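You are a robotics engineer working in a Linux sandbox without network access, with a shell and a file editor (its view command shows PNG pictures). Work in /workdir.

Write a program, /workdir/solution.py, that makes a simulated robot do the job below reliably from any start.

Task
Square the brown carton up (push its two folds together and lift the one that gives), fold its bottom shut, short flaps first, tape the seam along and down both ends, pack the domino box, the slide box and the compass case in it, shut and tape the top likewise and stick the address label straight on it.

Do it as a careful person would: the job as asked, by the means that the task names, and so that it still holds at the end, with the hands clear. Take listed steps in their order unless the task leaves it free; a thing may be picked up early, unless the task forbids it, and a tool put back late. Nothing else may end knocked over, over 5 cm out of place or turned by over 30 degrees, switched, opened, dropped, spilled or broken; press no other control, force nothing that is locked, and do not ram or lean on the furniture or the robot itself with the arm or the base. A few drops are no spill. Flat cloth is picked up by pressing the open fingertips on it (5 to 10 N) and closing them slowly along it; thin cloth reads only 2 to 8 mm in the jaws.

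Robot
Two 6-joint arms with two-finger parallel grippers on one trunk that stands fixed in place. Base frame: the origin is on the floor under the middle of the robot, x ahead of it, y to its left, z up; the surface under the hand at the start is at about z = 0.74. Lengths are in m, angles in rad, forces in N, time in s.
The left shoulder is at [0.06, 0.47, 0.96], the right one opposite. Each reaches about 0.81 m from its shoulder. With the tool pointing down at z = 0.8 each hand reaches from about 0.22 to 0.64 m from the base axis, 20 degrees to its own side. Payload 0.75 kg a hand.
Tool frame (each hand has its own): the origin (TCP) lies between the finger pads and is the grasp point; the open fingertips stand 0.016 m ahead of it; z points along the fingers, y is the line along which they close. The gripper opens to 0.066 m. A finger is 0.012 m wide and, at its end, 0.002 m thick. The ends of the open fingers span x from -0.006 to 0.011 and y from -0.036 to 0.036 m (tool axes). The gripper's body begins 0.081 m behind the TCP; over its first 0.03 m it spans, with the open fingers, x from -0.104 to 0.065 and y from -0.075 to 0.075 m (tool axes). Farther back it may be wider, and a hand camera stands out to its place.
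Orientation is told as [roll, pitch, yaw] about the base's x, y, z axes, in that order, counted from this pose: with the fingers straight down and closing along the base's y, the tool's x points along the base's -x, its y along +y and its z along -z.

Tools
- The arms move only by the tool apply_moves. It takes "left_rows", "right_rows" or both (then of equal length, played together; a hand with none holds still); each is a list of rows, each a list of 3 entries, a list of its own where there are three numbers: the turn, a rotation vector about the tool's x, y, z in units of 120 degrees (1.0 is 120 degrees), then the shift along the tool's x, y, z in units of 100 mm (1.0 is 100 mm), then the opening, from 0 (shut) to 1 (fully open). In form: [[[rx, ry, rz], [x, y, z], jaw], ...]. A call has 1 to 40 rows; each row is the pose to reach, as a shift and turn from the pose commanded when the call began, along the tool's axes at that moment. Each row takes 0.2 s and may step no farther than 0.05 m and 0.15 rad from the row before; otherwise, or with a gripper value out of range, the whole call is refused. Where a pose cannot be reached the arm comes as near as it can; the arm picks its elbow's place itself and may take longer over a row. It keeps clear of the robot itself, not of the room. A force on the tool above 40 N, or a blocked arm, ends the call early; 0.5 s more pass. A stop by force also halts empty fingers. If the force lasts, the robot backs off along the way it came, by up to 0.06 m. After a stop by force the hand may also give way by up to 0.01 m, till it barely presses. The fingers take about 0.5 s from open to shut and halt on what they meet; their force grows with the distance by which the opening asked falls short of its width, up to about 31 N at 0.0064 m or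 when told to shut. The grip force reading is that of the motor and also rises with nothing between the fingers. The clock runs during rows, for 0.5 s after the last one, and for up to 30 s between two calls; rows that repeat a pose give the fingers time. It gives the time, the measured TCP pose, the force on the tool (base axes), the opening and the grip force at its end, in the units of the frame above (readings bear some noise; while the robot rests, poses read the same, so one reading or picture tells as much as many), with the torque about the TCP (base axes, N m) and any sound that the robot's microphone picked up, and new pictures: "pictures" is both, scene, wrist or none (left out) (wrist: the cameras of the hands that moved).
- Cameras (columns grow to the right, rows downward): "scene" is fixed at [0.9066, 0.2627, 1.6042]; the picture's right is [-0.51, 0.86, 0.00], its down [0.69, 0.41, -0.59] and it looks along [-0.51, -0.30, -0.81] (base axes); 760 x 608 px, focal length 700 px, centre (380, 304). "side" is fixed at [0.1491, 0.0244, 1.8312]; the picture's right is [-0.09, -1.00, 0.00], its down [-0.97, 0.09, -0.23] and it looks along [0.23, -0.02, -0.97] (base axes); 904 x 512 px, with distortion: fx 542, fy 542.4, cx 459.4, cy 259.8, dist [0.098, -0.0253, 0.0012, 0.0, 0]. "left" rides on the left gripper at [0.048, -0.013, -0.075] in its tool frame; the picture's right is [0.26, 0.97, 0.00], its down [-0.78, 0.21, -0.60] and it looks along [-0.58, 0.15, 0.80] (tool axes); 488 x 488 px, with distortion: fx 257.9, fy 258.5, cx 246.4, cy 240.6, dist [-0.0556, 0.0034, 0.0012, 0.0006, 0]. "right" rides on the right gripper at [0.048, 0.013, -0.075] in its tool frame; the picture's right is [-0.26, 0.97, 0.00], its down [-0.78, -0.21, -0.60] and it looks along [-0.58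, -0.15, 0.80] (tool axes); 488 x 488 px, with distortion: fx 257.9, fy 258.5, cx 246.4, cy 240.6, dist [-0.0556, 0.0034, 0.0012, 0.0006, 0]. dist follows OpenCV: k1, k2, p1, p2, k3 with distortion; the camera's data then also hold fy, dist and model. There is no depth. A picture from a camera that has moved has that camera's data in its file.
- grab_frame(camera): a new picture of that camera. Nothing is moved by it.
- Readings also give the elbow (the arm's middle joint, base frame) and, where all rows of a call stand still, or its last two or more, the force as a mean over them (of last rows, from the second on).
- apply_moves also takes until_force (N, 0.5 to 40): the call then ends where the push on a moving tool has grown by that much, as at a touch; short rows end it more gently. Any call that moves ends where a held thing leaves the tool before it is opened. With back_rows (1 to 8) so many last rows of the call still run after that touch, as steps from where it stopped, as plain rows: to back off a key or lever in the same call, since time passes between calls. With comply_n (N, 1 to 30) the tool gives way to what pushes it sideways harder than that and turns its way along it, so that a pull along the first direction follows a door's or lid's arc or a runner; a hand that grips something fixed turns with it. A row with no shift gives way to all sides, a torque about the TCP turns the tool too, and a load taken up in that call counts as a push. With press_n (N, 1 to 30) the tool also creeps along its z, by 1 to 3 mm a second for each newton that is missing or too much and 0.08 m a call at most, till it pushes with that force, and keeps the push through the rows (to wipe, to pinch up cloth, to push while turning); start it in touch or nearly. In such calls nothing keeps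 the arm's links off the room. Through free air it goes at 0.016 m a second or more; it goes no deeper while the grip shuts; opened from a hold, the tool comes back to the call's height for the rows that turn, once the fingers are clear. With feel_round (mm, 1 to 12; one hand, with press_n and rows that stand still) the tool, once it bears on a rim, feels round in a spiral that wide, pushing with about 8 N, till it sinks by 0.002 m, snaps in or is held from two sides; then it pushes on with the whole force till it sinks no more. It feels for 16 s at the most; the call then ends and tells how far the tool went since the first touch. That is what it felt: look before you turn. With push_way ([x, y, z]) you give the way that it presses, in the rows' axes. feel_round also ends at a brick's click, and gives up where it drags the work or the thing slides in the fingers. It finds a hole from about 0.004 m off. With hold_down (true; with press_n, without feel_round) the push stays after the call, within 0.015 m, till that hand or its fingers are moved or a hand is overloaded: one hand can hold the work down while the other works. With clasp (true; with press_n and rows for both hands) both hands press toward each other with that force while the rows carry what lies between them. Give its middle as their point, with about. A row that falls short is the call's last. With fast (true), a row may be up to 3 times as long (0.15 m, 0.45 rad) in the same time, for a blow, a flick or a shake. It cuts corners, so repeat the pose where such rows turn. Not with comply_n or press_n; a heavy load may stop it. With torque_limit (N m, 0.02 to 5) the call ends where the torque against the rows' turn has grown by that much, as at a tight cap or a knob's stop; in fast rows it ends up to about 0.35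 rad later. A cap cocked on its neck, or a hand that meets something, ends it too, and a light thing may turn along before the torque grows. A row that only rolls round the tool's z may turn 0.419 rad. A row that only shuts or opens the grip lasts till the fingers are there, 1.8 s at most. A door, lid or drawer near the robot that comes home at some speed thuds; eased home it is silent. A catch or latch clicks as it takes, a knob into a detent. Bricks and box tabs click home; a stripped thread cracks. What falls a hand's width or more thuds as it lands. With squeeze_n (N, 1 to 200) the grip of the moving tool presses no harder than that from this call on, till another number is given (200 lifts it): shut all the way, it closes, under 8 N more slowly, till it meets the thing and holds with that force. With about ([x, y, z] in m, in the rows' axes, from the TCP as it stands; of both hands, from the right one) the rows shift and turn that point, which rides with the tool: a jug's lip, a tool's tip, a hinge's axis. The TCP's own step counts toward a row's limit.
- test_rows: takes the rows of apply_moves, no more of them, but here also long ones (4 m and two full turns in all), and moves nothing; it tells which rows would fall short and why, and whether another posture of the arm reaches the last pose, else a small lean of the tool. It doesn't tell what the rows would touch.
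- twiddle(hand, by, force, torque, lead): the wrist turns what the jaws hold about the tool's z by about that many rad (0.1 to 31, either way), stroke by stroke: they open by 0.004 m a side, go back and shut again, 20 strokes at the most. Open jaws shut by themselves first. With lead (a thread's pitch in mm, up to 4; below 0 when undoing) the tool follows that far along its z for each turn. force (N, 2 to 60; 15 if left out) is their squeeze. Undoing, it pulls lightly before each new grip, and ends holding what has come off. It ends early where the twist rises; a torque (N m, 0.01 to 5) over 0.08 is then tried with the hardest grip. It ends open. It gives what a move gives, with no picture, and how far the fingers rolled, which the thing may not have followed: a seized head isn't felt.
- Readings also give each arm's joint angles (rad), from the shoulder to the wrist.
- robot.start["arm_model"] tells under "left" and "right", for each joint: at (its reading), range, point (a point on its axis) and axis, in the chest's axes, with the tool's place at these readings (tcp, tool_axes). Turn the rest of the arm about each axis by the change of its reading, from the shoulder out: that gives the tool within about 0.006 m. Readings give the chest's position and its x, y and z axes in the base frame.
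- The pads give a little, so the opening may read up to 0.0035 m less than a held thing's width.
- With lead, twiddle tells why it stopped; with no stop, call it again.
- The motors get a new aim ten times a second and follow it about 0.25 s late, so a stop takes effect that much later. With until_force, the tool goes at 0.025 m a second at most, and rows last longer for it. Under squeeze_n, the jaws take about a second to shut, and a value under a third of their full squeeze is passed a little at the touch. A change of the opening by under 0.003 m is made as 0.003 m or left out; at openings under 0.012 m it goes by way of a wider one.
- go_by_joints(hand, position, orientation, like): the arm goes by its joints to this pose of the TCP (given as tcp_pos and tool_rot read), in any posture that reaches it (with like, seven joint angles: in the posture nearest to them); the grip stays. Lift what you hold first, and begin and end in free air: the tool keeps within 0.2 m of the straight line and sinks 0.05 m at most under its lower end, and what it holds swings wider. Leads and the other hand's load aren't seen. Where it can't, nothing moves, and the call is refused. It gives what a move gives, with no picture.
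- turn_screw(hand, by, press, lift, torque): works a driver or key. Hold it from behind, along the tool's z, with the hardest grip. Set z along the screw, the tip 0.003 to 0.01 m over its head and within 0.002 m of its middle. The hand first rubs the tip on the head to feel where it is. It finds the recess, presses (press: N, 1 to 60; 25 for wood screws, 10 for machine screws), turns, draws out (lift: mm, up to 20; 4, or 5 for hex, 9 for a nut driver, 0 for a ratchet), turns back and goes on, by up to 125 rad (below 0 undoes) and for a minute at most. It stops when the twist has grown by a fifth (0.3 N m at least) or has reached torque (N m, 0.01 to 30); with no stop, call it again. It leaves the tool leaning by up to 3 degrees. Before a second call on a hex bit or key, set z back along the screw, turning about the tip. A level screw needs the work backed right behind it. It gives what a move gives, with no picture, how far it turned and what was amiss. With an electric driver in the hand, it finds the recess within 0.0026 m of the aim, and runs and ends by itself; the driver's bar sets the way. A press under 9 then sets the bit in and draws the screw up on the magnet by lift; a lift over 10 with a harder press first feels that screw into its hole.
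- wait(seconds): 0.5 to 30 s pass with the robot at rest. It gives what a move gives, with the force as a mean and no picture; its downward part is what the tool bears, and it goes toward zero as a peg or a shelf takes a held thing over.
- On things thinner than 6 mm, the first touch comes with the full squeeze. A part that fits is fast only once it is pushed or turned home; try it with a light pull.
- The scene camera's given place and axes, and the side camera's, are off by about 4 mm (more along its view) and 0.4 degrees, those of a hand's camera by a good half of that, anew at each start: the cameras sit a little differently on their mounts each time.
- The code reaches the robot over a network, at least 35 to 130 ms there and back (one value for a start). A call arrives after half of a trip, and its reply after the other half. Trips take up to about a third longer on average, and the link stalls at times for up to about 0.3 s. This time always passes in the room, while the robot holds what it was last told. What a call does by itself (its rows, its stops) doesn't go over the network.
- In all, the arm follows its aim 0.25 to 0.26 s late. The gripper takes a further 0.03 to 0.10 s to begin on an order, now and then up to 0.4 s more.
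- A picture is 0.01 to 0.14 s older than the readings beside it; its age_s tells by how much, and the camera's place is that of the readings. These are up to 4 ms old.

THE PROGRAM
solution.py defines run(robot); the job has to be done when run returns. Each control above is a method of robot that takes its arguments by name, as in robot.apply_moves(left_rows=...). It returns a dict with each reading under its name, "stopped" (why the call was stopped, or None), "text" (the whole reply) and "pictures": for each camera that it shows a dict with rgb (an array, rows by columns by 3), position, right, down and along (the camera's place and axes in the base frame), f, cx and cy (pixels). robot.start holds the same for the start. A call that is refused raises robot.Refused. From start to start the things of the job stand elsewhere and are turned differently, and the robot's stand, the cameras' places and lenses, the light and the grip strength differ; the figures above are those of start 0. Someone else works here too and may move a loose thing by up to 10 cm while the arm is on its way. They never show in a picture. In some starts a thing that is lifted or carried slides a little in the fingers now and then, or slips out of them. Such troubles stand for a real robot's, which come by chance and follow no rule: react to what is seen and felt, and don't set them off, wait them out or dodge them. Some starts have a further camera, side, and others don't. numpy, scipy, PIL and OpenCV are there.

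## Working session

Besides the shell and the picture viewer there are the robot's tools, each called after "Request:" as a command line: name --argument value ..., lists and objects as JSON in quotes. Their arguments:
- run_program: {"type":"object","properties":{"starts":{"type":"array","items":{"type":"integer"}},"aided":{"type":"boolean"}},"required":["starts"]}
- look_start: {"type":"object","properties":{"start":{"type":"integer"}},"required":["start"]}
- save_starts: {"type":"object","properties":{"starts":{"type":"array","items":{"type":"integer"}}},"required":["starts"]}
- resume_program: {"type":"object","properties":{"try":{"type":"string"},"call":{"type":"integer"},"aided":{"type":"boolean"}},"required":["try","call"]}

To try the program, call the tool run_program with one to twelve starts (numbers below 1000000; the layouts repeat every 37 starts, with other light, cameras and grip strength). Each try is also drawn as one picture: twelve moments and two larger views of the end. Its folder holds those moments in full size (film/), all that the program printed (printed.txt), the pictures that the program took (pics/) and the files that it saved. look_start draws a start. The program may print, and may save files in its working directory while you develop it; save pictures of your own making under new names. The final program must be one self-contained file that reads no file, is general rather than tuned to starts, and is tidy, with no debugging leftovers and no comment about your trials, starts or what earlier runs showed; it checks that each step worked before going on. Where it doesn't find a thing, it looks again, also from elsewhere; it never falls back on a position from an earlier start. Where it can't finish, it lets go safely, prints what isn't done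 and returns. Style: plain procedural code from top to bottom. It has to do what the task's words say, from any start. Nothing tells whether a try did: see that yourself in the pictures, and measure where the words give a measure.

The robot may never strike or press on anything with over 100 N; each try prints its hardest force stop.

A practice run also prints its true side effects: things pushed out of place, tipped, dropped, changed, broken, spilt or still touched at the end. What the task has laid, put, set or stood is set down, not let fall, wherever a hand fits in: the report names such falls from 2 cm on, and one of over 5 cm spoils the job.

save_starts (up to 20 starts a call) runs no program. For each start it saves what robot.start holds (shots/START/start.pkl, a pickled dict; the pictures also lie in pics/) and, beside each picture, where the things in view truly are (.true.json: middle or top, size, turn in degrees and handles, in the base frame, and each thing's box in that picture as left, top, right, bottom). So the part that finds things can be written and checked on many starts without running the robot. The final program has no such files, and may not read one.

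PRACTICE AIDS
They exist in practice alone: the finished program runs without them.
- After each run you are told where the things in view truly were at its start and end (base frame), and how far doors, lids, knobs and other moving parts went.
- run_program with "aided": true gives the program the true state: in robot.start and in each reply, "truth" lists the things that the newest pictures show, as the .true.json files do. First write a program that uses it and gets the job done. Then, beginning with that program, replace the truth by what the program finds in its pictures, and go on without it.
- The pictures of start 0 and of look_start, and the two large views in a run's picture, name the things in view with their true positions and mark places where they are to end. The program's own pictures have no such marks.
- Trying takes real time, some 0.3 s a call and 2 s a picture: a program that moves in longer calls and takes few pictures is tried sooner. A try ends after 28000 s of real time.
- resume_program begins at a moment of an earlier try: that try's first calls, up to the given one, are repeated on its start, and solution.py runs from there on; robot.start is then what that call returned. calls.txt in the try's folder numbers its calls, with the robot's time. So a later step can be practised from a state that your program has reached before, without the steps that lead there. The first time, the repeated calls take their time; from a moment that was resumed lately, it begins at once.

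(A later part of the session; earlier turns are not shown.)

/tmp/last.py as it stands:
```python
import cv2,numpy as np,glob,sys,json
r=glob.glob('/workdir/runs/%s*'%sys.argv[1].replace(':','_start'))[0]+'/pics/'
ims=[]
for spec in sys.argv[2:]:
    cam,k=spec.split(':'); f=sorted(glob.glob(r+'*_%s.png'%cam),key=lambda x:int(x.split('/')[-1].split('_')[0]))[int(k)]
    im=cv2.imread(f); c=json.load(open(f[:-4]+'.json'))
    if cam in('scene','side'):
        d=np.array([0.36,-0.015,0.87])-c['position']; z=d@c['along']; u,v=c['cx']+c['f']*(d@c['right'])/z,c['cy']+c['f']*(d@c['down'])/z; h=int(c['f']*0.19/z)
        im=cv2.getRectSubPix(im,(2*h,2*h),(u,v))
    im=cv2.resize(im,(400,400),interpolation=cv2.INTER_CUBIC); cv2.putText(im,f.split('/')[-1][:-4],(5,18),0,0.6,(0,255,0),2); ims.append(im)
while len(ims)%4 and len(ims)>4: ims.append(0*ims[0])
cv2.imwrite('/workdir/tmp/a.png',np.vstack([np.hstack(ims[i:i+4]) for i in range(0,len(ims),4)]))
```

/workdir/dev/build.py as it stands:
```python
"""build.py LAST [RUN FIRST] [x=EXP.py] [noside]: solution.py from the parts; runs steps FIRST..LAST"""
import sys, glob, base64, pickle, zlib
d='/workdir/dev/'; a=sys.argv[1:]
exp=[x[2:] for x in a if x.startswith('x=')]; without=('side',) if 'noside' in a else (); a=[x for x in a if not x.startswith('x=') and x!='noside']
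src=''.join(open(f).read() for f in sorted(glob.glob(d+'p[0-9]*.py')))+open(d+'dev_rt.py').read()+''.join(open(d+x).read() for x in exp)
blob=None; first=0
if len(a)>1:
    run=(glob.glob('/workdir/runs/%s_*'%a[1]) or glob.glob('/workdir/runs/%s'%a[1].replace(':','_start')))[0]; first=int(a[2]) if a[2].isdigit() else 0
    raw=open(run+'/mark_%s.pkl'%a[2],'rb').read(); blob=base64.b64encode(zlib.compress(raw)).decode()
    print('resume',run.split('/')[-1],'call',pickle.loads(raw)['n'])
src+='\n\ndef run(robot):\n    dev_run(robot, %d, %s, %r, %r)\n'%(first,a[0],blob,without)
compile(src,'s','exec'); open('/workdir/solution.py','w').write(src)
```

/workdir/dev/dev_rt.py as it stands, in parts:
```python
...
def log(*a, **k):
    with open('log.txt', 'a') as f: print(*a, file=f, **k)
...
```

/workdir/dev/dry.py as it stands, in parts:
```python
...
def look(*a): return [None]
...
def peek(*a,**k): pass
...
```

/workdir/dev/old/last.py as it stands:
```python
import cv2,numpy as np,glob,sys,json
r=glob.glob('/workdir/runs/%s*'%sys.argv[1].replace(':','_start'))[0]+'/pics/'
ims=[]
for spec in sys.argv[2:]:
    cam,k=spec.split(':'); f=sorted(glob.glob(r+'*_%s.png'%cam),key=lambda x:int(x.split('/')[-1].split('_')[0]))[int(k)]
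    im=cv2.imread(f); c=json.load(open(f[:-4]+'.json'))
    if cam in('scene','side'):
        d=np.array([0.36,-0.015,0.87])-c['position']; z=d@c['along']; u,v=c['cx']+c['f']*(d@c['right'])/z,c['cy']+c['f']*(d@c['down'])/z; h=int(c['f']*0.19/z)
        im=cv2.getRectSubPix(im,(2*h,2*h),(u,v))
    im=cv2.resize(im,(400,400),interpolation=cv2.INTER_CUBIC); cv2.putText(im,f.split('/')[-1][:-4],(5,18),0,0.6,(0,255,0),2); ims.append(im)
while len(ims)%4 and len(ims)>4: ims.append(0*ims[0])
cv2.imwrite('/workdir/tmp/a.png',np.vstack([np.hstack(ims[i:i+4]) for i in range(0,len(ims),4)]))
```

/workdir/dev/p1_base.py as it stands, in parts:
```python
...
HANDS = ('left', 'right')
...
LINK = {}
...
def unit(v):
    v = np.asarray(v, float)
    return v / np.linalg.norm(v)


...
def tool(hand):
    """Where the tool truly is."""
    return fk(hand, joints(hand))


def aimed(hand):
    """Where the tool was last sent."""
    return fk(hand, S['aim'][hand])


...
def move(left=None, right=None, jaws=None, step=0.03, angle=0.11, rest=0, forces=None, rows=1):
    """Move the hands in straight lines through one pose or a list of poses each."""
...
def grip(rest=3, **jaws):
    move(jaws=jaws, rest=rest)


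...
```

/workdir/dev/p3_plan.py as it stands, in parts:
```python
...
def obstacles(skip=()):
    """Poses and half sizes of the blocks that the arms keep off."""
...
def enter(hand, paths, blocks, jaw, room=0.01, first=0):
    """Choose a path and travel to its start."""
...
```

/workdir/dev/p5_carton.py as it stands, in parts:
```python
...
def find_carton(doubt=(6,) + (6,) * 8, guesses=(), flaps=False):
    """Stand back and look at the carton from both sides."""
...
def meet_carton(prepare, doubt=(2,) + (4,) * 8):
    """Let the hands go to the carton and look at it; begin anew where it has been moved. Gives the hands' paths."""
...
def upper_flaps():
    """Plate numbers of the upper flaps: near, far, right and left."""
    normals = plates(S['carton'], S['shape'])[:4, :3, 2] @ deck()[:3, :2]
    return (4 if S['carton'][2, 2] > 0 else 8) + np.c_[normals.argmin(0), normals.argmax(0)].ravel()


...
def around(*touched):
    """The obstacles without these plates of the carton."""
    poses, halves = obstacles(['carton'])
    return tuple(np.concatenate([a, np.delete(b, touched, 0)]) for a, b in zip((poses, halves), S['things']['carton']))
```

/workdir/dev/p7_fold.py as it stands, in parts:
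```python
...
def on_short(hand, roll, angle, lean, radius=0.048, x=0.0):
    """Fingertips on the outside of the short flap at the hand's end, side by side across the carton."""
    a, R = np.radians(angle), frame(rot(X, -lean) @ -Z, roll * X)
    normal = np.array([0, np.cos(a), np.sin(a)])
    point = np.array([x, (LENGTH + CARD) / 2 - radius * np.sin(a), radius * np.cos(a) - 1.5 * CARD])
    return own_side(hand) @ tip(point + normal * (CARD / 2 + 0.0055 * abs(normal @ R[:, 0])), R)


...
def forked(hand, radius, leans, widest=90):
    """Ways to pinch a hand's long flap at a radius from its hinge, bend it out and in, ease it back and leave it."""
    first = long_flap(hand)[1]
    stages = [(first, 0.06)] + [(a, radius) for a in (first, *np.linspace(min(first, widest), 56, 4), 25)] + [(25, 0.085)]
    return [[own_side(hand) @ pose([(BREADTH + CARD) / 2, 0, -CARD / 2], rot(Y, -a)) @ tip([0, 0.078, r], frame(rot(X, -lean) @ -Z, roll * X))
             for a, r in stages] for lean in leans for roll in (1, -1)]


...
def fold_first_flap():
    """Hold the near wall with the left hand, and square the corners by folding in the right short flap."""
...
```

```bash
cd /workdir/dev; cat > xs.py <<'EOF'

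VAR = dict(x=0.02, force=0, widest=-7, radius=0.05)
def experiment(robot):
    LINK['quiet'] = 2
    find_carton((4,) + (6,) * 8)
    fold_first_flap()
    find_carton((4,) + (6,) * 8, flaps=True)
    near, far, right, left = upper_flaps()
    angles = (-28, 0, 20, 45, 70, 90, 108)
    def prepare():
        shorts = [[on_short('left', roll, a, 48, VAR['radius'], VAR['x']) for a in angles] for roll in (1, -1)]
        return [enter('left', shorts, around(left, left % 4), 0, 0.012, 14),
                enter('right', forked('right', -0.002, [40], VAR['widest']), obstacles(['carton']), 0.4, 0.008)]
    short, fork = meet_carton(prepare, (3,) + (8,) * 8)
    move(right=fork[1], step=0.01)
    grip(right=0); peek()
    move(right=fork[2], step=0.006, angle=0.04); peek()
    u = unit((fork[2][:3, 3] - short[1][:3, 3]) * [1, 1, 0])
    for T, a in zip(short[1:], angles[1:]):
        f = VAR['force'] * np.interp(a, [0, 20, 45, 70, 90], [0.7, 1, 0.8, 0.4, 0]) * u
        move(left=T, step=0.006, forces={'left': f, 'right': -f})
        log('  SHORT', a, *[np.round(1000 * (tool(h) - aimed(h))[:3, 3]) for h in HANDS], *[np.round(LINK['last'][h + '_wrist_force']) for h in HANDS]); peek()
    look('scene')
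EOF
python3 build.py 14 085:30 5 x=xs.py; python3 /tmp/last.py 2>&1 | tail -1; ls /workdir/runs/085_start30/pics | sed -n '1,400p' | awk -F_ '{print $1}' | uniq | tail -3
```

```text
resume 085_start30 call 192
IndexError: list index out of range
362
363
364
```

Request:
resume_program --try "085_start30" --call 192 --aided true

```text
start 30: the program ran to its end; ended at 335 s after 54 calls; force stops 0; side effects: lot carton is still touched; lot carton left is still touched; lot carton left bottom is still touched; lot carton front bottom is still touched; lot carton right bottom is still touched; picture: runs/086_start30/film.png
truly, at the start (base frame, m): brown carton middle [0.489, 0.117, 0.742], turned -97.0 degrees; domino box middle [0.327, 0.371, 0.758], turned 84.0 degrees; brown carton inside top [0.447, 0.122, 0.818], turned -97.0 degrees; slide box middle [0.295, 0.232, 0.758], turned -89.0 degrees; compass case middle [0.447, -0.384, 0.755], turned -91.0 degrees; address label middle [0.451, 0.402, 0.815], turned -106.0 degrees; label feeder middle [0.486, 0.393, 0.777], turned -106.0 degrees; yellow t-shirt middle [0.522, -0.792, 0.742], its own corners (two of the hem, then the upper outer ends) [[0.299, -0.97, 0.742], [0.281, -0.638, 0.742], [0.623, -0.534, 0.743], [0.65, -1.038, 0.743]], the middle of its top edge [0.724, -0.781, 0.742], 100% lying open; brown carton left bottom flap middle [0.411, 0.162, 0.748], turned to 0.0 degrees (shut 90.0, open 0.0); brown carton front bottom flap middle [0.403, 0.128, 0.742], turned to 0.0 degrees (shut 90.0, open 0.0); brown carton left wall middle [0.493, 0.152, 0.748], turned to 2.0 degrees (shut 90.0, open 0.0); brown carton left top flap middle [0.575, 0.143, 0.748], turned to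 0.0 degrees (shut 90.0, open 0.0); brown carton front top flap middle [0.574, 0.107, 0.742], turned to 0.0 degrees (shut 90.0, open 0.0); brown carton back bottom flap middle [0.385, -0.021, 0.751], turned to 0.0 degrees (shut 90.0, open 0.0); blue tape gun middle [0.461, -0.245, 0.769], turned 8.0 degrees; brown carton back wall middle [0.471, -0.031, 0.751], turned to 178.0 degrees (shut 90.0, open 0.0)
truly, at the end (base frame, m): brown carton middle [0.336, -0.027, 0.864], turned -96.0 degrees; domino box middle [0.327, 0.371, 0.758], turned 84.0 degrees; brown carton inside top [0.412, -0.035, 0.906], turned -96.0 degrees; slide box middle [0.295, 0.232, 0.758], turned -89.0 degrees; compass case middle [0.447, -0.384, 0.755], turned -91.0 degrees; address label middle [0.451, 0.402, 0.815], turned -106.0 degrees; brown carton left bottom flap middle [0.423, 0.07, 0.946], turned to 3.4 degrees (shut 90.0, open 0.0); brown carton left wall middle [0.424, 0.072, 0.864], turned to 86.8 degrees (shut 90.0, open 0.0); brown carton right bottom flap middle [0.406, -0.113, 0.915], turned to 80.3 degrees (shut 90.0, open 0.0); brown carton front bottom flap middle [0.332, -0.027, 0.95], turned to -5.9 degrees (shut 90.0, open 0.0); brown carton right wall middle [0.4, -0.15, 0.864], turned to 86.8 degrees (shut 90.0, open 0.0); brown carton left top flap middle [0.424, 0.072, 0.782], turned to 0.0 degrees (shut 90.0, open 0.0); brown carton back bottom flap middle [0.491, -0.052, 0.95], turned to -5.1 degrees (shut 90.0, open 0.0); brown carton back wall middle [0.488, -0.051, 0.864], turned to 93.2 degrees (shut 90.0, open 0.0); brown carton right top flap middle [0.4, -0.15, 0.782], turned to -0.0 degrees (shut 90.0, open 0.0); brown carton front top flap middle [0.336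, -0.027, 0.778], turned to 1.1 degrees (shut 90.0, open 0.0)
truly, parts that move: brown carton left bottom flap turns from 90 (shut) to 0 (open) degrees: 0 at the start, 0 to 15.3 on the way, 3.4 at the end; brown carton front bottom flap turns from 90 (shut) to 0 (open) degrees: 0 at the start, -5.9 to 0.3 on the way, -5.9 at the end; brown carton left wall turns from 90 (shut) to 0 (open) degrees: 2 at the start, 2 to 135 on the way, 86.8 at the end; brown carton left top flap turns from 90 (shut) to 0 (open) degrees: 0 at the start, 0 to 0 on the way, 0 at the end; brown carton front top flap turns from 90 (shut) to 0 (open) degrees: 0 at the start, -1.6 to 1.4 on the way, 1.1 at the end; brown carton back bottom flap turns from 90 (shut) to 0 (open) degrees: 0 at the start, -5.1 to 0.1 on the way, -5.1 at the end; brown carton back wall turns from 90 (shut) to 0 (open) degrees: 178 at the start, 45 to 178 on the way, 93.2 at the end; brown carton right bottom flap turns from 90 (shut) to 0 (open) degrees: -0 at the start, -0 to 116.1 on the way, 80.3 at the end
```

```bash
cd /workdir/runs/086_start30; tail -19 log.txt | cut -c1-150; ls pics/*.png | tail -12 | tr '\n' ' '; cd /workdir/dev; f=$(ls /workdir/runs/086_start30/pics/*side.png | tail -7); python3 - $f <<'EOF'
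import sys,cv2,numpy as np
ims=[cv2.resize(cv2.imread(f)[130:330,350:630],None,fx=1.6,fy=1.6) for f in sys.argv[1:]][:6]
cv2.imwrite('/workdir/tmp/a.png',np.vstack([np.hstack(ims[:3]),np.hstack(ims[3:6])]))
EOF
```

```text
   flap 7 1:117 1:117 0:116 -4:91
  FIT [ 0.386 -0.016  0.864] yaw -87 87,-1,70,-2,1,0,0,-1,-0 0.72 130/193 151/173 83/107 139/205 err [ 2 -1  0] dev [1 1 1]
  enter left experiment 0.22 1
  enter right experiment 0.45 1
  FIT [ 0.386 -0.015  0.864] yaw -87 87,-1,70,-2,2,0,0,-0,0 0.71 107/157 144/170 23/32 34/55 err [1 0 0] dev [1 1 1]
     C [0.311, -0.013, 0.864] yaw -87.0 tilt 90 corner 87 87 bottom -1,80,-1,0 top 1,-0,?,0
     C [0.314, -0.015, 0.864] yaw -87.0 tilt 86 corner 87 87 bottom -2,80,-1,0 top 0,-0,?,0
  SHORT 0 [ 1.  1. -2.] [ 0. -0.  2.] [-2.  1. -0.] [ 3.  3. -1.]
     C [0.314, -0.016, 0.864] yaw -87.0 tilt 86 corner 87 87 bottom -2,80,-1,0 top 0,-0,?,0
  SHORT 20 [ 6.  7. -2.] [ 2. -2.  2.] [-3.  4. -0.] [ 2.  1. -1.]
     C [0.319, -0.017, 0.864] yaw -89.0 tilt 86 corner 87 87 bottom -2,80,-1,7 top 0,-0,?,0
  SHORT 45 [15. 15. -2.] [ 7. -6.  2.] [-2.  8.  2.] [ 3. -2. -0.]
     C [0.326, -0.021, 0.864] yaw -92.0 tilt 88 corner 87 87 bottom -4,80,-2,14 top 0,-0,?,0
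  SHORT 70 [24. 22. -1.] [10. -9.  2.] [-0. 10.  4.] [ 3. -6.  1.]
     C [0.331, -0.024, 0.864] yaw -94.0 tilt 89 corner 87 87 bottom -5,80,-4,15 top 1,-0,?,0
  SHORT 90 [28. 26.  1.] [ 12. -11.   2.] [ 2. 12.  4.] [ 0. -7.  2.]
     C [0.335, -0.026, 0.864] yaw -96.0 tilt 90 corner 87 87 bottom -6,80,-5,13 top 1,-0,?,0
  SHORT 108 [29. 26.  3.] [ 12. -12.   2.] [-0. 15. 10.] [ 1. -9.  2.]
     C [0.336, -0.027, 0.864] yaw -96.0 tilt 90 corner 87 87 bottom -6,80,-5,3 top 1,-0,?,0
pics/258_scene.png pics/259_left.png pics/260_right.png pics/263_side.png pics/265_side.png pics/267_side.png pics/269_side.png pics/271_side.png pics/273_side.png pics/275_side.png pics/277_side.png pics/278_scene.png 
```

View /workdir/tmp/a.png

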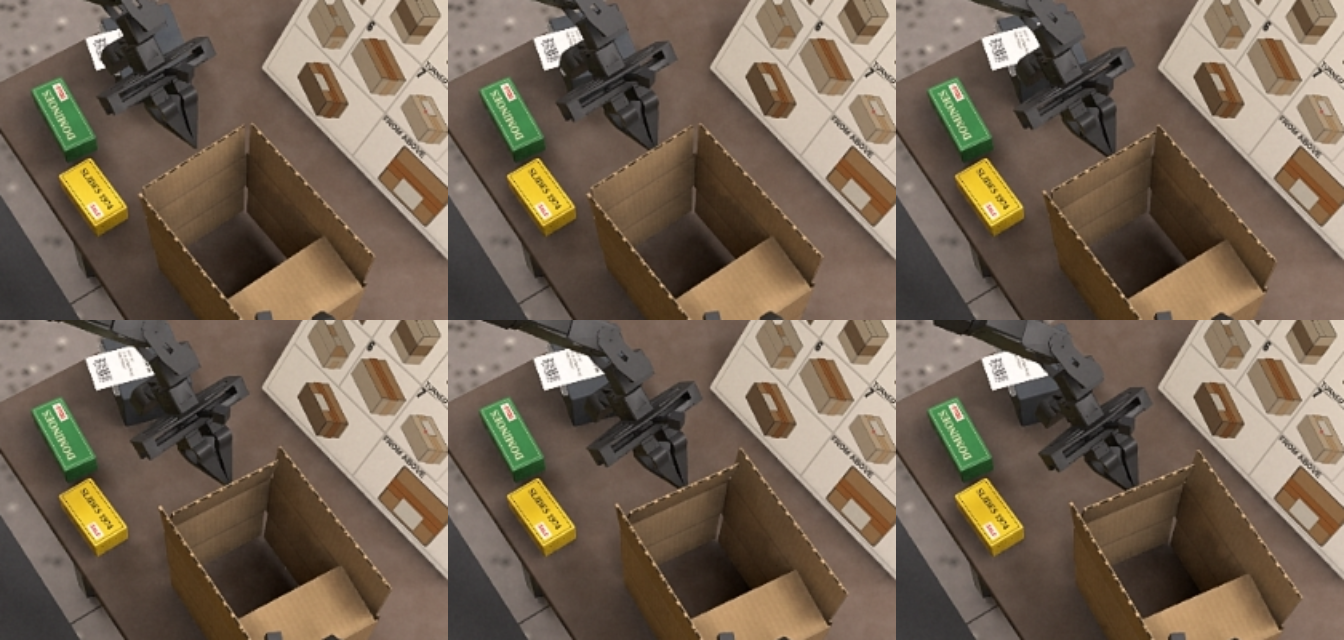

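```bash
cd /workdir/dev; sed -i "s/^VAR = .*/VAR = dict(x=-0.02, force=4.5, widest=-5, radius=0.056)/" xs.py; python3 build.py 14 085:30 5 x=xs.py
```

```text
resume 085_start30 call 192
```

Request:
resume_program --try "085_start30" --call 192 --aided true

```text
start 30: the program ran to its end; ended at 335 s after 54 calls; force stops 0; side effects: lot carton is still touched; lot carton left bottom is still touched; lot carton front bottom is still touched; lot carton right bottom is still touched; picture: runs/087_start30/film.png
truly, at the start (base frame, m): brown carton middle [0.489, 0.117, 0.742], turned -97.0 degrees; domino box middle [0.327, 0.371, 0.758], turned 84.0 degrees; brown carton inside top [0.447, 0.122, 0.818], turned -97.0 degrees; slide box middle [0.295, 0.232, 0.758], turned -89.0 degrees; compass case middle [0.447, -0.384, 0.755], turned -91.0 degrees; address label middle [0.451, 0.402, 0.815], turned -106.0 degrees; label feeder middle [0.486, 0.393, 0.777], turned -106.0 degrees; yellow t-shirt middle [0.522, -0.792, 0.742], its own corners (two of the hem, then the upper outer ends) [[0.299, -0.97, 0.742], [0.281, -0.638, 0.742], [0.623, -0.534, 0.743], [0.65, -1.038, 0.743]], the middle of its top edge [0.724, -0.781, 0.742], 100% lying open; brown carton left bottom flap middle [0.411, 0.162, 0.748], turned to 0.0 degrees (shut 90.0, open 0.0); brown carton front bottom flap middle [0.403, 0.128, 0.742], turned to 0.0 degrees (shut 90.0, open 0.0); brown carton left wall middle [0.493, 0.152, 0.748], turned to 2.0 degrees (shut 90.0, open 0.0); brown carton left top flap middle [0.575, 0.143, 0.748], turned to 0.0 degrees (shut 90.0, open 0.0); brown carton front top flap middle [0.574, 0.107, 0.742], turned to 0.0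 degrees (shut 90.0, open 0.0); brown carton back bottom flap middle [0.385, -0.021, 0.751], turned to 0.0 degrees (shut 90.0, open 0.0); blue tape gun middle [0.461, -0.245, 0.769], turned 8.0 degrees; brown carton back wall middle [0.471, -0.031, 0.751], turned to 178.0 degrees (shut 90.0, open 0.0)
truly, at the end (base frame, m): brown carton middle [0.32, -0.017, 0.864], turned -90.0 degrees; domino box middle [0.327, 0.371, 0.758], turned 84.0 degrees; brown carton inside top [0.396, -0.016, 0.906], turned -90.0 degrees; slide box middle [0.295, 0.232, 0.758], turned -89.0 degrees; compass case middle [0.447, -0.384, 0.755], turned -91.0 degrees; address label middle [0.451, 0.402, 0.815], turned -106.0 degrees; brown carton left bottom flap middle [0.394, 0.056, 0.899], turned to 104.8 degrees (shut 90.0, open 0.0); brown carton left wall middle [0.396, 0.093, 0.864], turned to 87.4 degrees (shut 90.0, open 0.0); brown carton right bottom flap middle [0.398, -0.093, 0.915], turned to 80.6 degrees (shut 90.0, open 0.0); brown carton front bottom flap middle [0.316, -0.016, 0.951], turned to -4.6 degrees (shut 90.0, open 0.0); brown carton right wall middle [0.397, -0.131, 0.865], turned to 87.4 degrees (shut 90.0, open 0.0); brown carton left top flap middle [0.396, 0.092, 0.782], turned to 0.0 degrees (shut 90.0, open 0.0); brown carton back bottom flap middle [0.474, -0.022, 0.951], turned to -1.3 degrees (shut 90.0, open 0.0); brown carton back wall middle [0.473, -0.022, 0.864], turned to 92.6 degrees (shut 90.0, open 0.0); brown carton front top flap middle [0.32, -0.017, 0.778], turned to 1.1 degrees (shut 90.0, open 0.0); brown carton right top flap middle [0.397, -0.131, 0.782], turned to -0.0 degrees (shut 90.0, open 0.0)
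truly, parts that move: brown carton left bottom flap turns from 90 (shut) to 0 (open) degrees: 0 at the start, 0 to 104.8 on the way, 104.8 at the end; brown carton front bottom flap turns from 90 (shut) to 0 (open) degrees: 0 at the start, -4.6 to 0.3 on the way, -4.6 at the end; brown carton left wall turns from 90 (shut) to 0 (open) degrees: 2 at the start, 2 to 87.4 on the way, 87.4 at the end; brown carton left top flap turns from 90 (shut) to 0 (open) degrees: 0 at the start, 0 to 0 on the way, 0 at the end; brown carton front top flap turns from 90 (shut) to 0 (open) degrees: 0 at the start, -0.9 to 1.2 on the way, 1.1 at the end; brown carton back bottom flap turns from 90 (shut) to 0 (open) degrees: 0 at the start, -1.5 to 0.1 on the way, -1.3 at the end; brown carton back wall turns from 90 (shut) to 0 (open) degrees: 178 at the start, 92.6 to 178 on the way, 92.6 at the end; brown carton right bottom flap turns from 90 (shut) to 0 (open) degrees: 0.1 at the start, 0.1 to 115.1 on the way, 80.6 at the end
```

```bash
cd /workdir/runs/087_start30; tail -17 log.txt | cut -c1-150
```

```text
  enter left experiment -0.09 1
  enter right experiment 0.45 1
  FIT [ 0.387 -0.014  0.865] yaw -87 87,-1,71,-2,2,1,0,-0,0 0.71 112/155 141/164 27/40 29/54 err [ 1 -1  1] dev [1 1 1]
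     C [0.313, -0.012, 0.864] yaw -87.0 tilt 90 corner 87 87 bottom -1,81,-1,0 top 1,-0,?,0
     C [0.314, -0.014, 0.864] yaw -87.0 tilt 87 corner 87 87 bottom -2,81,-1,0 top 0,-0,?,0
  SHORT 0 [-3. -2. -0.] [-1.  1.  3.] [-3.  3. -0.] [-1. -2. -3.]
     C [0.313, -0.012, 0.865] yaw -87.0 tilt 87 corner 87 87 bottom -2,81,-1,4 top 0,-0,?,0
  SHORT 20 [-1. -2. -0.] [ 1. -1.  2.] [-2.  6.  2.] [-1. -4. -4.]
     C [0.317, -0.014, 0.865] yaw -89.0 tilt 88 corner 87 87 bottom -2,81,-1,22 top 0,-0,?,0
  SHORT 45 [2. 0. 1.] [ 3. -1.  3.] [-2.  6.  3.] [ 0. -4. -3.]
     C [0.319, -0.015, 0.865] yaw -89.0 tilt 89 corner 87 87 bottom -4,81,-1,43 top 0,-0,?,0
  SHORT 70 [4. 1. 3.] [ 4. -2.  3.] [-2.  6.  4.] [ 2. -2. -2.]
     C [0.32, -0.016, 0.865] yaw -90.0 tilt 90 corner 87 87 bottom -4,81,-1,64 top 0,-0,?,0
  SHORT 90 [ 3. -0.  5.] [ 4. -3.  3.] [ 1. -0.  5.] [2. 0. 0.]
     C [0.32, -0.016, 0.864] yaw -90.0 tilt 90 corner 87 87 bottom -4,81,-1,84 top 1,-0,?,0
  SHORT 108 [ 2. -2.  3.] [ 4. -3.  2.] [ 0. -1.  4.] [3. 2. 0.]
     C [0.32, -0.017, 0.864] yaw -90.0 tilt 90 corner 87 87 bottom -5,81,-1,105 top 1,-0,?,0
```

```bash
cd /workdir/runs; grep -B7 "^TROUBLE" 085_start34/log.txt | cut -c1-330; echo; grep -B7 "^TROUBLE" 085_start4/log.txt | cut -c1-330; echo;  grep -B12 -A3 "^TROUBLE 0 stop" 085_start2/log.txt | cut -c1-260
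```

```text
  THING label        [0.519 0.312] -90 err [-1.4 -0.5] 0.2 spread [0.7 0.6] 0/0 60/67
  enter left fold_first_flap 0.47 0
  FIT [ 0.378 -0.014  0.865] yaw -90 84,0,1,-1,2,1,2,0,0 0.78 52/64 64/71 35/16 115/172 err [0 0 1] dev [1 1 0]
     C [0.305, -0.022, 0.864] yaw -90.0 tilt 90 corner 84 84 bottom 0,0,0,0 top 0,?,0,0
  enter right fold_first_flap 0.15 1
     C [0.315, -0.02, 0.864] yaw -86.0 tilt 90 corner 87 87 bottom -1,112,-2,0 top -1,-0,?,0
#161 t=254 | l [0.307 0.032 0.921] e[6 4 0] r[-0. -0.5 3. ] F[ 1 -1 0] w32.7 g0 left hand out of reach, approached as far as the arm can: row 1 (row 1: the arm can't take that pose from this posture; short by 0.0 m and 0.052 rad)
TROUBLE 0 an arm does not reach @ shut_flaps:1834 fold_first_flap:1763 grip:328 #162

  FIT [ 0.376 -0.02   0.863] yaw -21 87,53,93,53,87,0,1,0,0 0.77 63/74 173/214 67/83 err [ 1 -1 -2] dev [1 1 2]
  FIT [ 0.375 -0.02   0.863] yaw -21 87,91,93,89,87,0,1,0,0 0.71 63/78 165/218 43/68 err [ 0  0 -1] dev [1 1 2]
  GUN [-68 -17 -10] [49.8 -0.4 -0.6] at [   0 -145   31] true [   2 -143   33] lean 12 F [-6  4 -8] w21.9 9/30 127/219 91/146 
== MARK wall 342
   -138  -40  0  0.0 F0.0 [  -1 -134  -38] tw -0.5 p 0.8 tilt 91 F [-1  0 -3] w21.9 
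   -125  -40  0  4.0 F4.0 [  -2 -126  -42] tw 6.1 p 0.9 tilt 90 F [ 4 -7 -3] w23.4 rip
   -125  -27  0  5.0 F5.0 [  -3 -128  -29] tw 7.6 p 0.4 tilt 89 F [-6 -1 -8] w23.4 rip
TROUBLE 0 an arm does not reach @ tape_seam:2153 lay_tape:2137 tape_far_end:2073 roll_to:2035 #348

    132  -40 25 -5.0 F-3.0 [-17 136 -41] tw -8.7 p -6.0 tilt 91 F [ 5  4 -2] w24.0 
    133  -40 21 -5.0 F-3.0 [-17 138 -40] tw -9.0 p -6.2 tilt 90 F [ 5  4 -3] w24.0 
  CUT 21 0 6
    150  -40 36 -4.0 F0.0 [-16 164 -45] tw -6.4 p -5.0 tilt 92 F [-5 -3 -4] w23.3 snap
    140   50 45 -4.0 F0.0 [-14 156  41] tw -6.7 p -5.1 tilt 93 F [-7 -4 -6] w23.3 
  GUN [-78 -16 -12] [47.  -5.6 -0.2] at [-7 54 82] true [-12  65  81] lean 44 F [ 7  4 -2] w23.3 53/134 57/126 32/126 
  GUN [-77 -15 -13] [45.8 -6.  -0.4] at [-11  56  83] true [-12  65  81] lean 43 F [ 7  4 -2] w23.3 55/134 57/129 30/129 
  GUN [-72 -17  -9] [48.8 -5.1 -0.4] at [ 3 55 88] true [-12  65  81] lean 44 F [ 7  4 -2] w23.3 32/131 57/125 29/131 
  GUN [-81 -14 -16] [44.4 -6.6 -0.3] at [-20  56  78] true [-12  65  81] lean 43 F [ 7  4 -2] w23.3 61/144 59/126 26/129 
  GUN [-71 -18  -6] [47.2 -5.5 -0.1] at [ 0 56 88] true [-12  65  81] lean 44 F [ 7  4 -2] w23.3 46/132 58/123 30/128 
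  GUN [-75 -15 -13] [44.2 -6.5 -0.5] at [-17  59  83] true [-11  65  81] lean 43 F [ 7  4 -2] w23.3 66/147 54/127 30/133 
#384 t=575 | r [ 0.521 -0.364 0.936] e[2 3 6] r[ 0.1 -0.9 0.1] F[1 1 1] w0.0 g16 STOP stopped in row 3 (right hand): the held thing left the tool; the commanded pose is now the measured one
TROUBLE 0 stopped in row 3 (right hand): the held thing left the tool; the commanded pose is now the @ tape_seam:2154 put_gun:2021 #385
     T domino box [0.363, 0.446, 0.758] yaw 27.0 tilt 0 [0.74, 0.776]
     T slide box [0.329, 0.318, 0.758] yaw -177.0 tilt 0 [0.74, 0.776]
     T compass case [0.265, -0.391, 0.755] yaw -26.0 tilt 0 [0.74, 0.77]
```

```bash
cd /workdir/dev; cat /tmp/t3.py; for s in 2 4 14 22 25 34; do echo "== $s"; grep -E "GUN .*at|CUT|seam" /workdir/runs/085_start$s/log.txt | grep -E "CUT|seam|lean (12|13|11|10|6[0-9]|5[0-9]) " | cut -c1-80 | sed 's/  */ /g' | tr '\n' ';'; echo; done
```

```text
exec(open('/workdir/dev/off.py').read())
# rectified end walls and top from every view that faces them
rows=[]
for run in sys.argv[1:]:
  for f in sorted(glob.glob('/workdir/runs/%s/keep_*_tape.pkl'%run.replace(':','_start')),key=lambda f:int(f.split('_')[-2])):
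    K=kept(run,int(f.split('_')[-2])); D=deck(); row=[]
    xs=np.arange(-0.05,0.05,0.001)
    for face in (-1,0,1):
        if face: zs=np.arange(0.005,-0.095,-0.001); P=np.stack(np.broadcast_arrays(xs[None],face*(LENGTH/2+CARD),zs[:,None]),-1); n=face*Y
        else: ys=np.arange(-0.12,0.12,0.001); P=np.stack(np.broadcast_arrays(xs[:,None],ys[None],0.002),-1); n=Z
        W=apply(D,P.reshape(-1,3)); c=W.mean(0)
        def good(v): return unit(v['T'][:3,3]-c)@(D[:3,:3]@n)*np.mean(inside(v,project(v,W[::50]))&~behind_arms(v,W[::50]))**2
        v=max(K['views'],key=good); im=sample(v['rgb'],project(v,W)).reshape(*P.shape)*(good(v)>0.03); row.append(im[:100,:240])
    im=np.clip(np.hstack(row),0,255).astype(np.uint8).copy(); cv2.putText(im,run,(105,12),0,0.4,(0,0,255)); rows.append(im)
grid(rows,3)
== 2
 seam 0.39617322841133107; GUN [-70 -20 -9] [51.3 0.4 -0.3] at [ 11 -153 26] true [ 13 -147 29] l; GUN [-77 -18 -11] [50.9 0.8 -0.1] at [ -5 127 1] true [ -8 135 -2] lean 65; CUT 21 0 6;TROUBLE 0 stopped in row 3 (right hand): the held thing left the tool; the comma; seam 0.4121002112619242; GUN [-62 -20 -15] [46.2 1.3 0.3] at [ -1 -156 30] true [ 3 -151 32] l; GUN [-69 -18 -15] [45.3 -0.6 -0.1] at [ -5 127 -1] true [ -8 132 -4] lean 65; CUT 29 0 7; seam 0.4078315423668863; GUN [-63 -19 -15] [46.3 1.1 0.3] at [ 0 -155 33] true [ 2 -151 35] l; GUN [-63 -18 -17] [47.3 1.6 0.4] at [ 2 -155 33] true [ 2 -151 35] l; GUN [-61 -19 -16] [47.3 1.4 0.2] at [ 3 -155 35] true [ 2 -151 35] l; GUN [-53 -21 4] [44.9 0.4 0.2] at [ 15 -152 43] true [ 2 -151 35] l; GUN [-63 -19 -15] [45.4 1.1 0.4] at [ -3 -154 33] true [ 1 -151 35] l; GUN [-69 -18 -15] [45.8 0. -0.3] at [ -4 127 3] true [ -7 131 1] lean 65; CUT 46 0 6;
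== 4
 seam 0.13190091285837488; GUN [-68 -17 -10] [49.8 -0.4 -0.6] at [ 0 -145 31] true [ 2 -143 33] l;TROUBLE 0 an arm does not reach @ tape_seam:2153 lay_tape:2137 tape_far_end:2073; seam 0.4081278934414565; GUN [-64 -17 -14] [45.1 -0.1 0.5] at [ -4 -148 28] true [ -3 -148 28] l; GUN [-66 -16 -15] [44.5 -0.6 -0.3] at [ -4 131 3] true [ -2 134 2] lean 65; CUT 21 0 6; seam 0.43842596563758385; GUN [-63 -17 -12] [45.8 -0. -0.1] at [ -4 -149 26] true [ -4 -148 27] l; GUN [-66 -16 -13] [45.3 0.1 -0.2] at [ -5 130 2] true [ -3 135 -2] lean 65; CUT 21 0 6;
== 14
 seam 0.4324356181582127; GUN [-62 -18 -9] [46.6 0.1 -0.2] at [ -3 -149 27] true [ -3 -143 29] l; GUN [-67 -19 -8] [45.8 -0.2 0.2] at [ -5 128 0] true [ -7 136 1] lean 64; CUT 21 0 6; seam 0.42994972291565103; GUN [-62 -19 -13] [45.1 0.5 0.4] at [ 1 -152 24] true [ 3 -146 25] l; GUN [-67 -18 -13] [44.4 0.8 1. ] at [ -5 127 0] true [ -6 134 -1] lean 65; CUT 46 0 6; GUN [-60 -17 -3] [43.5 1.2 -0.4] at [ 15 37 103] true [-26 58 83] lean 51;
== 22
 seam 0.4339364722750403; GUN [-64 -19 -16] [44.6 -0. 0.4] at [ -11 -149 30] true [ -7 -148 29] l; GUN [-68 -18 -16] [45.4 -0.1 0.2] at [ 2 129 2] true [ 3 132 -1] lean 65; CUT 38 0 6; seam 0.4273069367415333; GUN [-68 -18 -12] [49.4 0.6 0.1] at [ -1 -150 25] true [ 2 -147 26] l; GUN [-73 -17 -11] [49.7 1. 0.2] at [ -1 127 5] true [ -3 134 2] lean 65; CUT 38 0 6;
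== 25
 seam 0.4290675354501109; GUN [-63 -19 -15] [45.6 0.9 0.4] at [ 0 -151 30] true [ 2 -147 33] l; GUN [-69 -18 -14] [45.2 -0.1 0.3] at [ -4 129 0] true [ -4 133 -1] lean 64; CUT 21 0 6; seam 0.43899991959268797; GUN [-64 -19 -11] [47.8 0.6 -0.1] at [ 0 -153 32] true [ 2 -149 35] l; GUN [-70 -18 -11] [47.4 0.7 0. ] at [ -3 127 2] true [ -2 132 1] lean 65; CUT 46 0 6;
== 34
 seam 0.3756360265628974; GUN [-61 -19 -16] [45.2 -0.9 0. ] at [ 2 -149 31] true [ 7 -152 32] l; GUN [-62 -19 -15] [45.1 -0.9 0.2] at [ 2 -148 30] true [ 7 -152 32] l; GUN [-58 -18 -15] [44.1 0.2 0.1] at [ -2 -151 35] true [ 7 -152 32] l; GUN [-65 -20 -14] [45.5 -1.5 0.2] at [ 4 -147 27] true [ 7 -152 32] l; GUN [-57 -20 -10] [45.5 -0.7 0.3] at [ 8 -149 35] true [ 7 -152 32] l; GUN [-60 -18 -16] [44.2 0.1 0.3] at [ -2 -150 33] true [ 7 -152 32] l; GUN [-67 -17 -13] [44.2 0.1 0.6] at [ -3 129 -1] true [ -1 133 0] lean 64; GUN [-67 -17 -13] [44.1 0.7 1.5] at [ -3 129 -1] true [ -2 133 0] lean 64; GUN [-64 -17 -12] [44.2 0.2 1.6] at [ -3 133 -1] true [ -2 133 0] lean 63; GUN [-67 -17 -12] [44.1 0.7 1.5] at [ -3 129 -1] true [ -2 133 0] lean 64; GUN [-60 -18 -10] [44.1 0.8 1.7] at [ -1 134 2] true [ -2 133 0] lean 64; GUN [-65 -17 -11] [44.2 0.5 1.7] at [ -1 131 -1] true [ -2 133 0] lean 64; CUT 38 0 6; seam 0.42150278415517334; GUN [-63 -19 -13] [45.7 -0.8 0. ] at [ -2 -146 30] true [ -1 -146 32] l; GUN [-61 -18 -13] [45.2 -0. 0.3] at [ -5 -148 32] true [ -2 -146 32] l; GUN [-59 -18 -12] [44.9 0.1 -0.1] at [ -5 -148 33] true [ -1 -146 32] l; GUN [-68 -20 -12] [47.5 -1.7 0.2] at [ 4 -145 24] true [ -1 -146 32] l; GUN [-58 -19 -9] [45.6 -0.8 -0.2] at [ 1 -147 35] true [ -1 -146 32] l; GUN [-61 -18 -13] [45. 0.1 0.4] at [ -6 -148 32] true [ -2 -146 32] l; GUN [-66 -17 -11] [44.8 1. 0.6] at [ -4 129 3] true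 [ -6 131 3] lean 65; CUT 38 0 6;
```

```bash
cd /workdir/dev; python3 /tmp/t3.py 085:2 085:4 085:14 085:22 085:25 085:34
```

```text
(no output)
```

View /workdir/tmp/a.png

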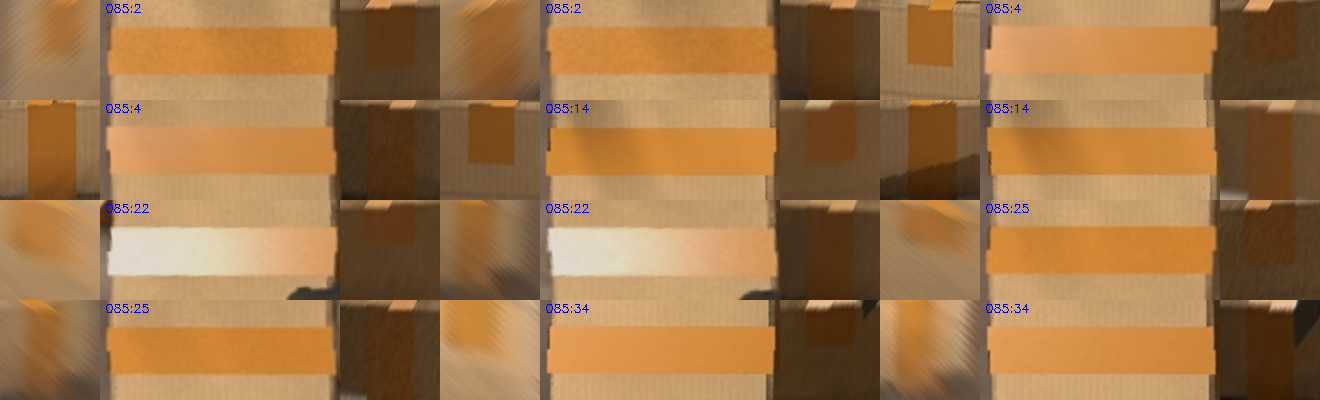

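```bash
cd /workdir/runs; for s in 22 34 25; do echo "== $s"; awk '/MARK near/{n++} n==1 && !d {print} /CUT/{if(n==1)d=1}' 085_start$s/log.txt | cut -c1-110 | sed 's/  */ /g; s/tilt [0-9]*//'; done;  echo == 22top; awk '/MARK near/{n++} n==2 && !d {print} /CUT/{if(n==2)d=1}' 085_start22/log.txt | cut -c1-110 | sed 's/  */ /g; s/tilt [0-9]*//'
```

```text
== 22
== MARK near 338
 133 -13 64 -0.1 F0.0 [ 0 137 -17] tw -0.3 p 0.9  F [-4 -3 -4] w21.6 
 125 -13 63 -0.1 F-3.0 [ -5 127 -28] tw -4.1 p 0.3  F [ 6 6 -6] w21.8 
 125 -13 62 -2.0 F-6.0 [ -8 127 -28] tw -5.5 p -0.9  F [ 6 9 -6] w22.1 rip
 125 -14 62 -5.5 F-6.0 [-18 128 -26] tw -6.3 p -6.6  F [ 5 9 -6] w22.4 
 125 -28 62 -5.5 F-6.0 [-25 129 -32] tw -7.1 p -9.0  F [ 1 8 -3] w22.6 
 125 -38 60 -5.5 F-6.5 [-32 130 -41] tw -6.9 p -10.7  F [ 4 11 -4] w22.6 
 125 -48 60 -5.5 F-6.5 [-31 130 -51] tw -7.3 p -10.3  F [ 1 7 -2] w22.6 
 125 -40 60 -5.5 F-6.5 [-31 131 -50] tw -7.3 p -10.6  F [ 0 6 -7] w22.6 
 128 -40 46 -5.0 F-3.0 [-34 130 -47] tw -6.9 p -10.8  F [ 4 4 -6] w22.6 
 130 -40 38 -5.0 F-3.0 [-32 133 -45] tw -7.0 p -10.0  F [ 4 5 -5] w22.6 snap
 CUT 38 0 6
== 34
== MARK near 327
 133 -13 64 0.1 F0.0 [ -2 135 -11] tw -0.3 p 0.7  F [ 1 1 -2] w21.3 
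 125 -13 63 0.1 F-3.0 [ -1 128 -20] tw -3.0 p 0.5  F [ 5 6 -6] w21.6 
 125 -13 62 -2.0 F-6.0 [-11 127 -21] tw -5.0 p -2.1  F [ 6 9 -6] w21.9 rip
 125 -14 62 -5.5 F-6.0 [-21 129 -19] tw -6.6 p -8.1  F [ 6 10 -6] w22.4 
 125 -28 62 -5.5 F-6.0 [-36 131 -26] tw -6.9 p -11.9  F [ 0 7 -1] w22.4 
 125 -38 60 -5.5 F-6.5 [-36 131 -36] tw -7.4 p -12.1  F [ 5 9 -4] w22.4 
 125 -48 60 -5.5 F-6.5 [-36 130 -45] tw -7.1 p -11.7  F [ 0 7 -3] w22.4 
 125 -40 60 -5.5 F-6.5 [-36 130 -44] tw -6.8 p -11.9  F [ 0 7 -7] w22.4 
 128 -40 46 -5.0 F-3.0 [-38 131 -41] tw -6.9 p -12.1  F [ 5 5 -5] w22.7 
 130 -40 38 -5.0 F-3.0 [-37 135 -39] tw -7.1 p -11.9  F [ 6 6 -4] w22.4 snap
 CUT 38 0 6
== 25
== MARK near 421
 133 -13 64 -0.1 F0.0 [ -3 137 -14] tw -0.5 p 0.3  F [ 0 1 -3] w21.8 
 125 -13 63 -0.1 F-3.0 [ -4 126 -25] tw -4.0 p 0.2  F [ 6 6 -5] w22.1 
 125 -13 62 -2.0 F-6.0 [-13 127 -27] tw -6.4 p -2.1  F [ 6 8 -6] w22.4 
 125 -14 62 -5.5 F-6.0 [-19 128 -29] tw -10.5 p -6.7  F [ 7 8 -5] w24.8 rip
 125 -28 62 -5.5 F-6.0 [-22 129 -38] tw -10.5 p -7.7  F [ 0 6 -2] w24.8 
 125 -38 60 -5.5 F-6.5 [-24 128 -47] tw -10.5 p -8.1  F [ 6 9 -6] w24.8 rip
 125 -48 60 -5.5 F-6.5 [-24 128 -55] tw -10.2 p -8.1  F [ 0 6 -1] w24.8 
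 125 -40 60 -5.5 F-6.5 [-24 128 -55] tw -10.4 p -7.9  F [ 1 5 -7] w24.8 
 128 -40 46 -5.0 F-3.0 [-25 130 -48] tw -10.5 p -8.3  F [ 5 4 -4] w24.8 
 130 -40 38 -5.0 F-3.0 [-26 134 -47] tw -10.5 p -8.4  F [ 4 4 -4] w24.8 
 131 -40 33 -5.0 F-3.0 [-20 135 -46] tw -10.3 p -7.0  F [ 5 4 -4] w24.8 
 131 -40 29 -5.0 F-3.0 [-19 136 -45] tw -9.9 p -6.9  F [ 5 4 -3] w24.4 
 132 -40 25 -5.0 F-3.0 [-16 136 -44] tw -9.4 p -5.9  F [ 6 3 -3] w24.4 
 133 -40 21 -5.0 F-3.0 [-14 136 -42] tw -8.8 p -5.5  F [ 5 4 -3] w24.1 
 CUT 21 0 6
== 22top
== MARK near 709
 133 -13 64 1.0 F0.0 [ -2 138 -13] tw 0.4 p 0.8  F [-4 -4 -4] w21.7 
 125 -13 63 1.0 F-3.0 [ -6 125 -15] tw 0.1 p 0.1  F [ 6 7 -6] w21.7 
 125 -13 62 -2.0 F-6.0 [ -6 127 -18] tw -3.4 p -0.6  F [ 6 9 -5] w22.2 rip
 125 -14 62 -5.5 F-6.0 [ -8 126 -21] tw -6.4 p -3.6  F [ 5 10 -7] w23.1 rip
 125 -28 62 -5.5 F-6.0 [ -9 128 -29] tw -7.0 p -4.3  F [ 0 7 -2] w23.2 
 125 -38 60 -5.5 F-6.5 [ -9 127 -38] tw -6.8 p -4.2  F [ 4 11 -6] w23.2 
 125 -48 60 -5.5 F-6.5 [-10 127 -47] tw -6.9 p -4.0  F [-1 6 -2] w23.2 rip
 125 -40 60 -5.5 F-6.5 [-11 127 -46] tw -6.9 p -4.7  F [ 0 6 -6] w23.2 
 128 -40 46 -5.0 F-3.0 [ -9 128 -43] tw -7.3 p -4.1  F [ 5 7 -6] w23.2 
 130 -40 38 -5.0 F-3.0 [-11 130 -41] tw -7.1 p -4.4  F [ 7 5 -5] w23.2 snap
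 CUT 38 0 6
```

```bash
cd /workdir/runs; cat > /tmp/drift.py <<'EOF'
import glob,re,sys
for d in sorted(sum((glob.glob('/workdir/runs/%s_*'%r) for r in sys.argv[1:]),[])):
    out=[]; txt=open(d+'/log.txt').read()
    for seg in txt.split('== MARK near')[1:]:
        ph='top' if 'STEP 9' in txt[:txt.index(seg)] else 'bot'
        seg=seg.split('CUT')[0]+seg.split('CUT')[1][:8] if 'CUT' in seg else seg[:1500]
        rows=re.findall(r'^ +(-?\d+) +(-?\d+) (\d+) +(-?[\d.]+) F(-?[\d.]+) \[ *(-?\d+) +(-?\d+) +(-?\d+)\] tw (-?[\d.]+) p (-?[\d.]+).*?w[\d.]+ ?(.*)$',seg,re.M)
        if not rows: continue
        lo=[r for r in rows if r[1]=='-48']
        out.append('%s x0 %s x %s z %s tw %s p %s rips %d %s'%(ph,rows[1][5],*((lo[0][5],lo[0][7],lo[0][8],lo[0][9]) if lo else '????'),sum('rip' in r[10] for r in rows),seg[-8:].strip()))
    if out: print(d[-11:],' | '.join(out))
EOF
python3 /tmp/drift.py 079 082 085
```

```text
/079_start1 bot x0 -1 x ? z ? tw ? p ? rips 2 le seam | bot x0 -1 x ? z ? tw ? p ? rips 0 ape_seam | bot x0 -2 x ? z ? tw ? p ? rips 2 along th | bot x0 -1 x ? z ? tw ? p ? rips 0 6,90,4,- | bot x0 -2 x ? z ? tw ? p ? rips 4 tape_sea
079_start12 bot x0 -3 x ? z ? tw ? p ? rips 2 8/47
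  T | top x0 -4 x ? z ? tw ? p ? rips 2 0
  THIN
079_start17 bot x0 -6 x ? z ? tw ? p ? rips 2 ide box | top x0 -7 x ? z ? tw ? p ? rips 2 [0.
/079_start7 bot x0 -5 x ? z ? tw ? p ? rips 0 e tape d | bot x0 -5 x ? z ? tw ? p ? rips 0 es not r | bot x0 -7 x ? z ? tw ? p ? rips 0 6] | bot x0 -4 x ? z ? tw ? p ? rips 0 ilt 0 [0 | bot x0 -4 x ? z ? tw ? p ? rips 0 6] | bot x0 -4 x ? z ? tw ? p ? rips 0 e box [0
/082_start1 bot x0 -5 x -15 z -49 tw -8.6 p -5.6 rips 3 29 0 6 | top x0 -4 x -4 z -47 tw -6.5 p -2.4 rips 4 38 0 6
082_start22 bot x0 -4 x -13 z -49 tw -7.6 p -5.7 rips 3 33 0 6 | top x0 -3 x -16 z -48 tw -6.9 p -6.0 rips 2 38 0 6
/082_start3 bot x0 -2 x -14 z -46 tw -7.2 p -6.0 rips 2 38 0 6 | top x0 -6 x -14 z -50 tw -7.7 p -5.5 rips 4 46 0 6
082_start30 bot x0 -2 x -13 z -46 tw -6.6 p -5.7 rips 3 38 0 6 | top x0 -2 x -7 z -45 tw -7.6 p -4.7 rips 3 38 0 6
/082_start7 bot x0 -4 x -11 z -55 tw -9.6 p -4.4 rips 2 29 0 6 | top x0 -5 x -18 z -55 tw -8.8 p -5.5 rips 3 46 0 6
085_start14 bot x0 -9 x -23 z -54 tw -9.2 p -6.6 rips 2 21 0 6 | top x0 -6 x -32 z -54 tw -9.3 p -9.6 rips 3 46 0 6
/085_start2 bot x0 -10 x -18 z -51 tw -8.2 p -6.1 rips 2 21 0 6 | bot x0 -5 x -34 z -55 tw -11.7 p -11.4 rips 1 29 0 7 | top x0 -4 x -29 z -56 tw -10.3 p -9.5 rips 3 46 0 6
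085_start22 bot x0 -5 x -31 z -51 tw -7.3 p -10.3 rips 1 38 0 6 | top x0 -6 x -10 z -47 tw -6.9 p -4.0 rips 3 38 0 6
085_start25 bot x0 -4 x -24 z -55 tw -10.2 p -8.1 rips 2 21 0 6 | top x0 -5 x -20 z -57 tw -10.8 p -7.1 rips 3 46 0 6
085_start34 bot x0 -1 x -36 z -45 tw -7.1 p -11.7 rips 1 38 0 6 | top x0 -5 x -25 z -46 tw -6.8 p -8.3 rips 2 38 0 6
/085_start4 bot x0 -3 x -27 z -58 tw -11.6 p -8.8 rips 2 21 0 6 | top x0 -4 x -33 z -58 tw -11.9 p -10.7 rips 2 21 0 6
```

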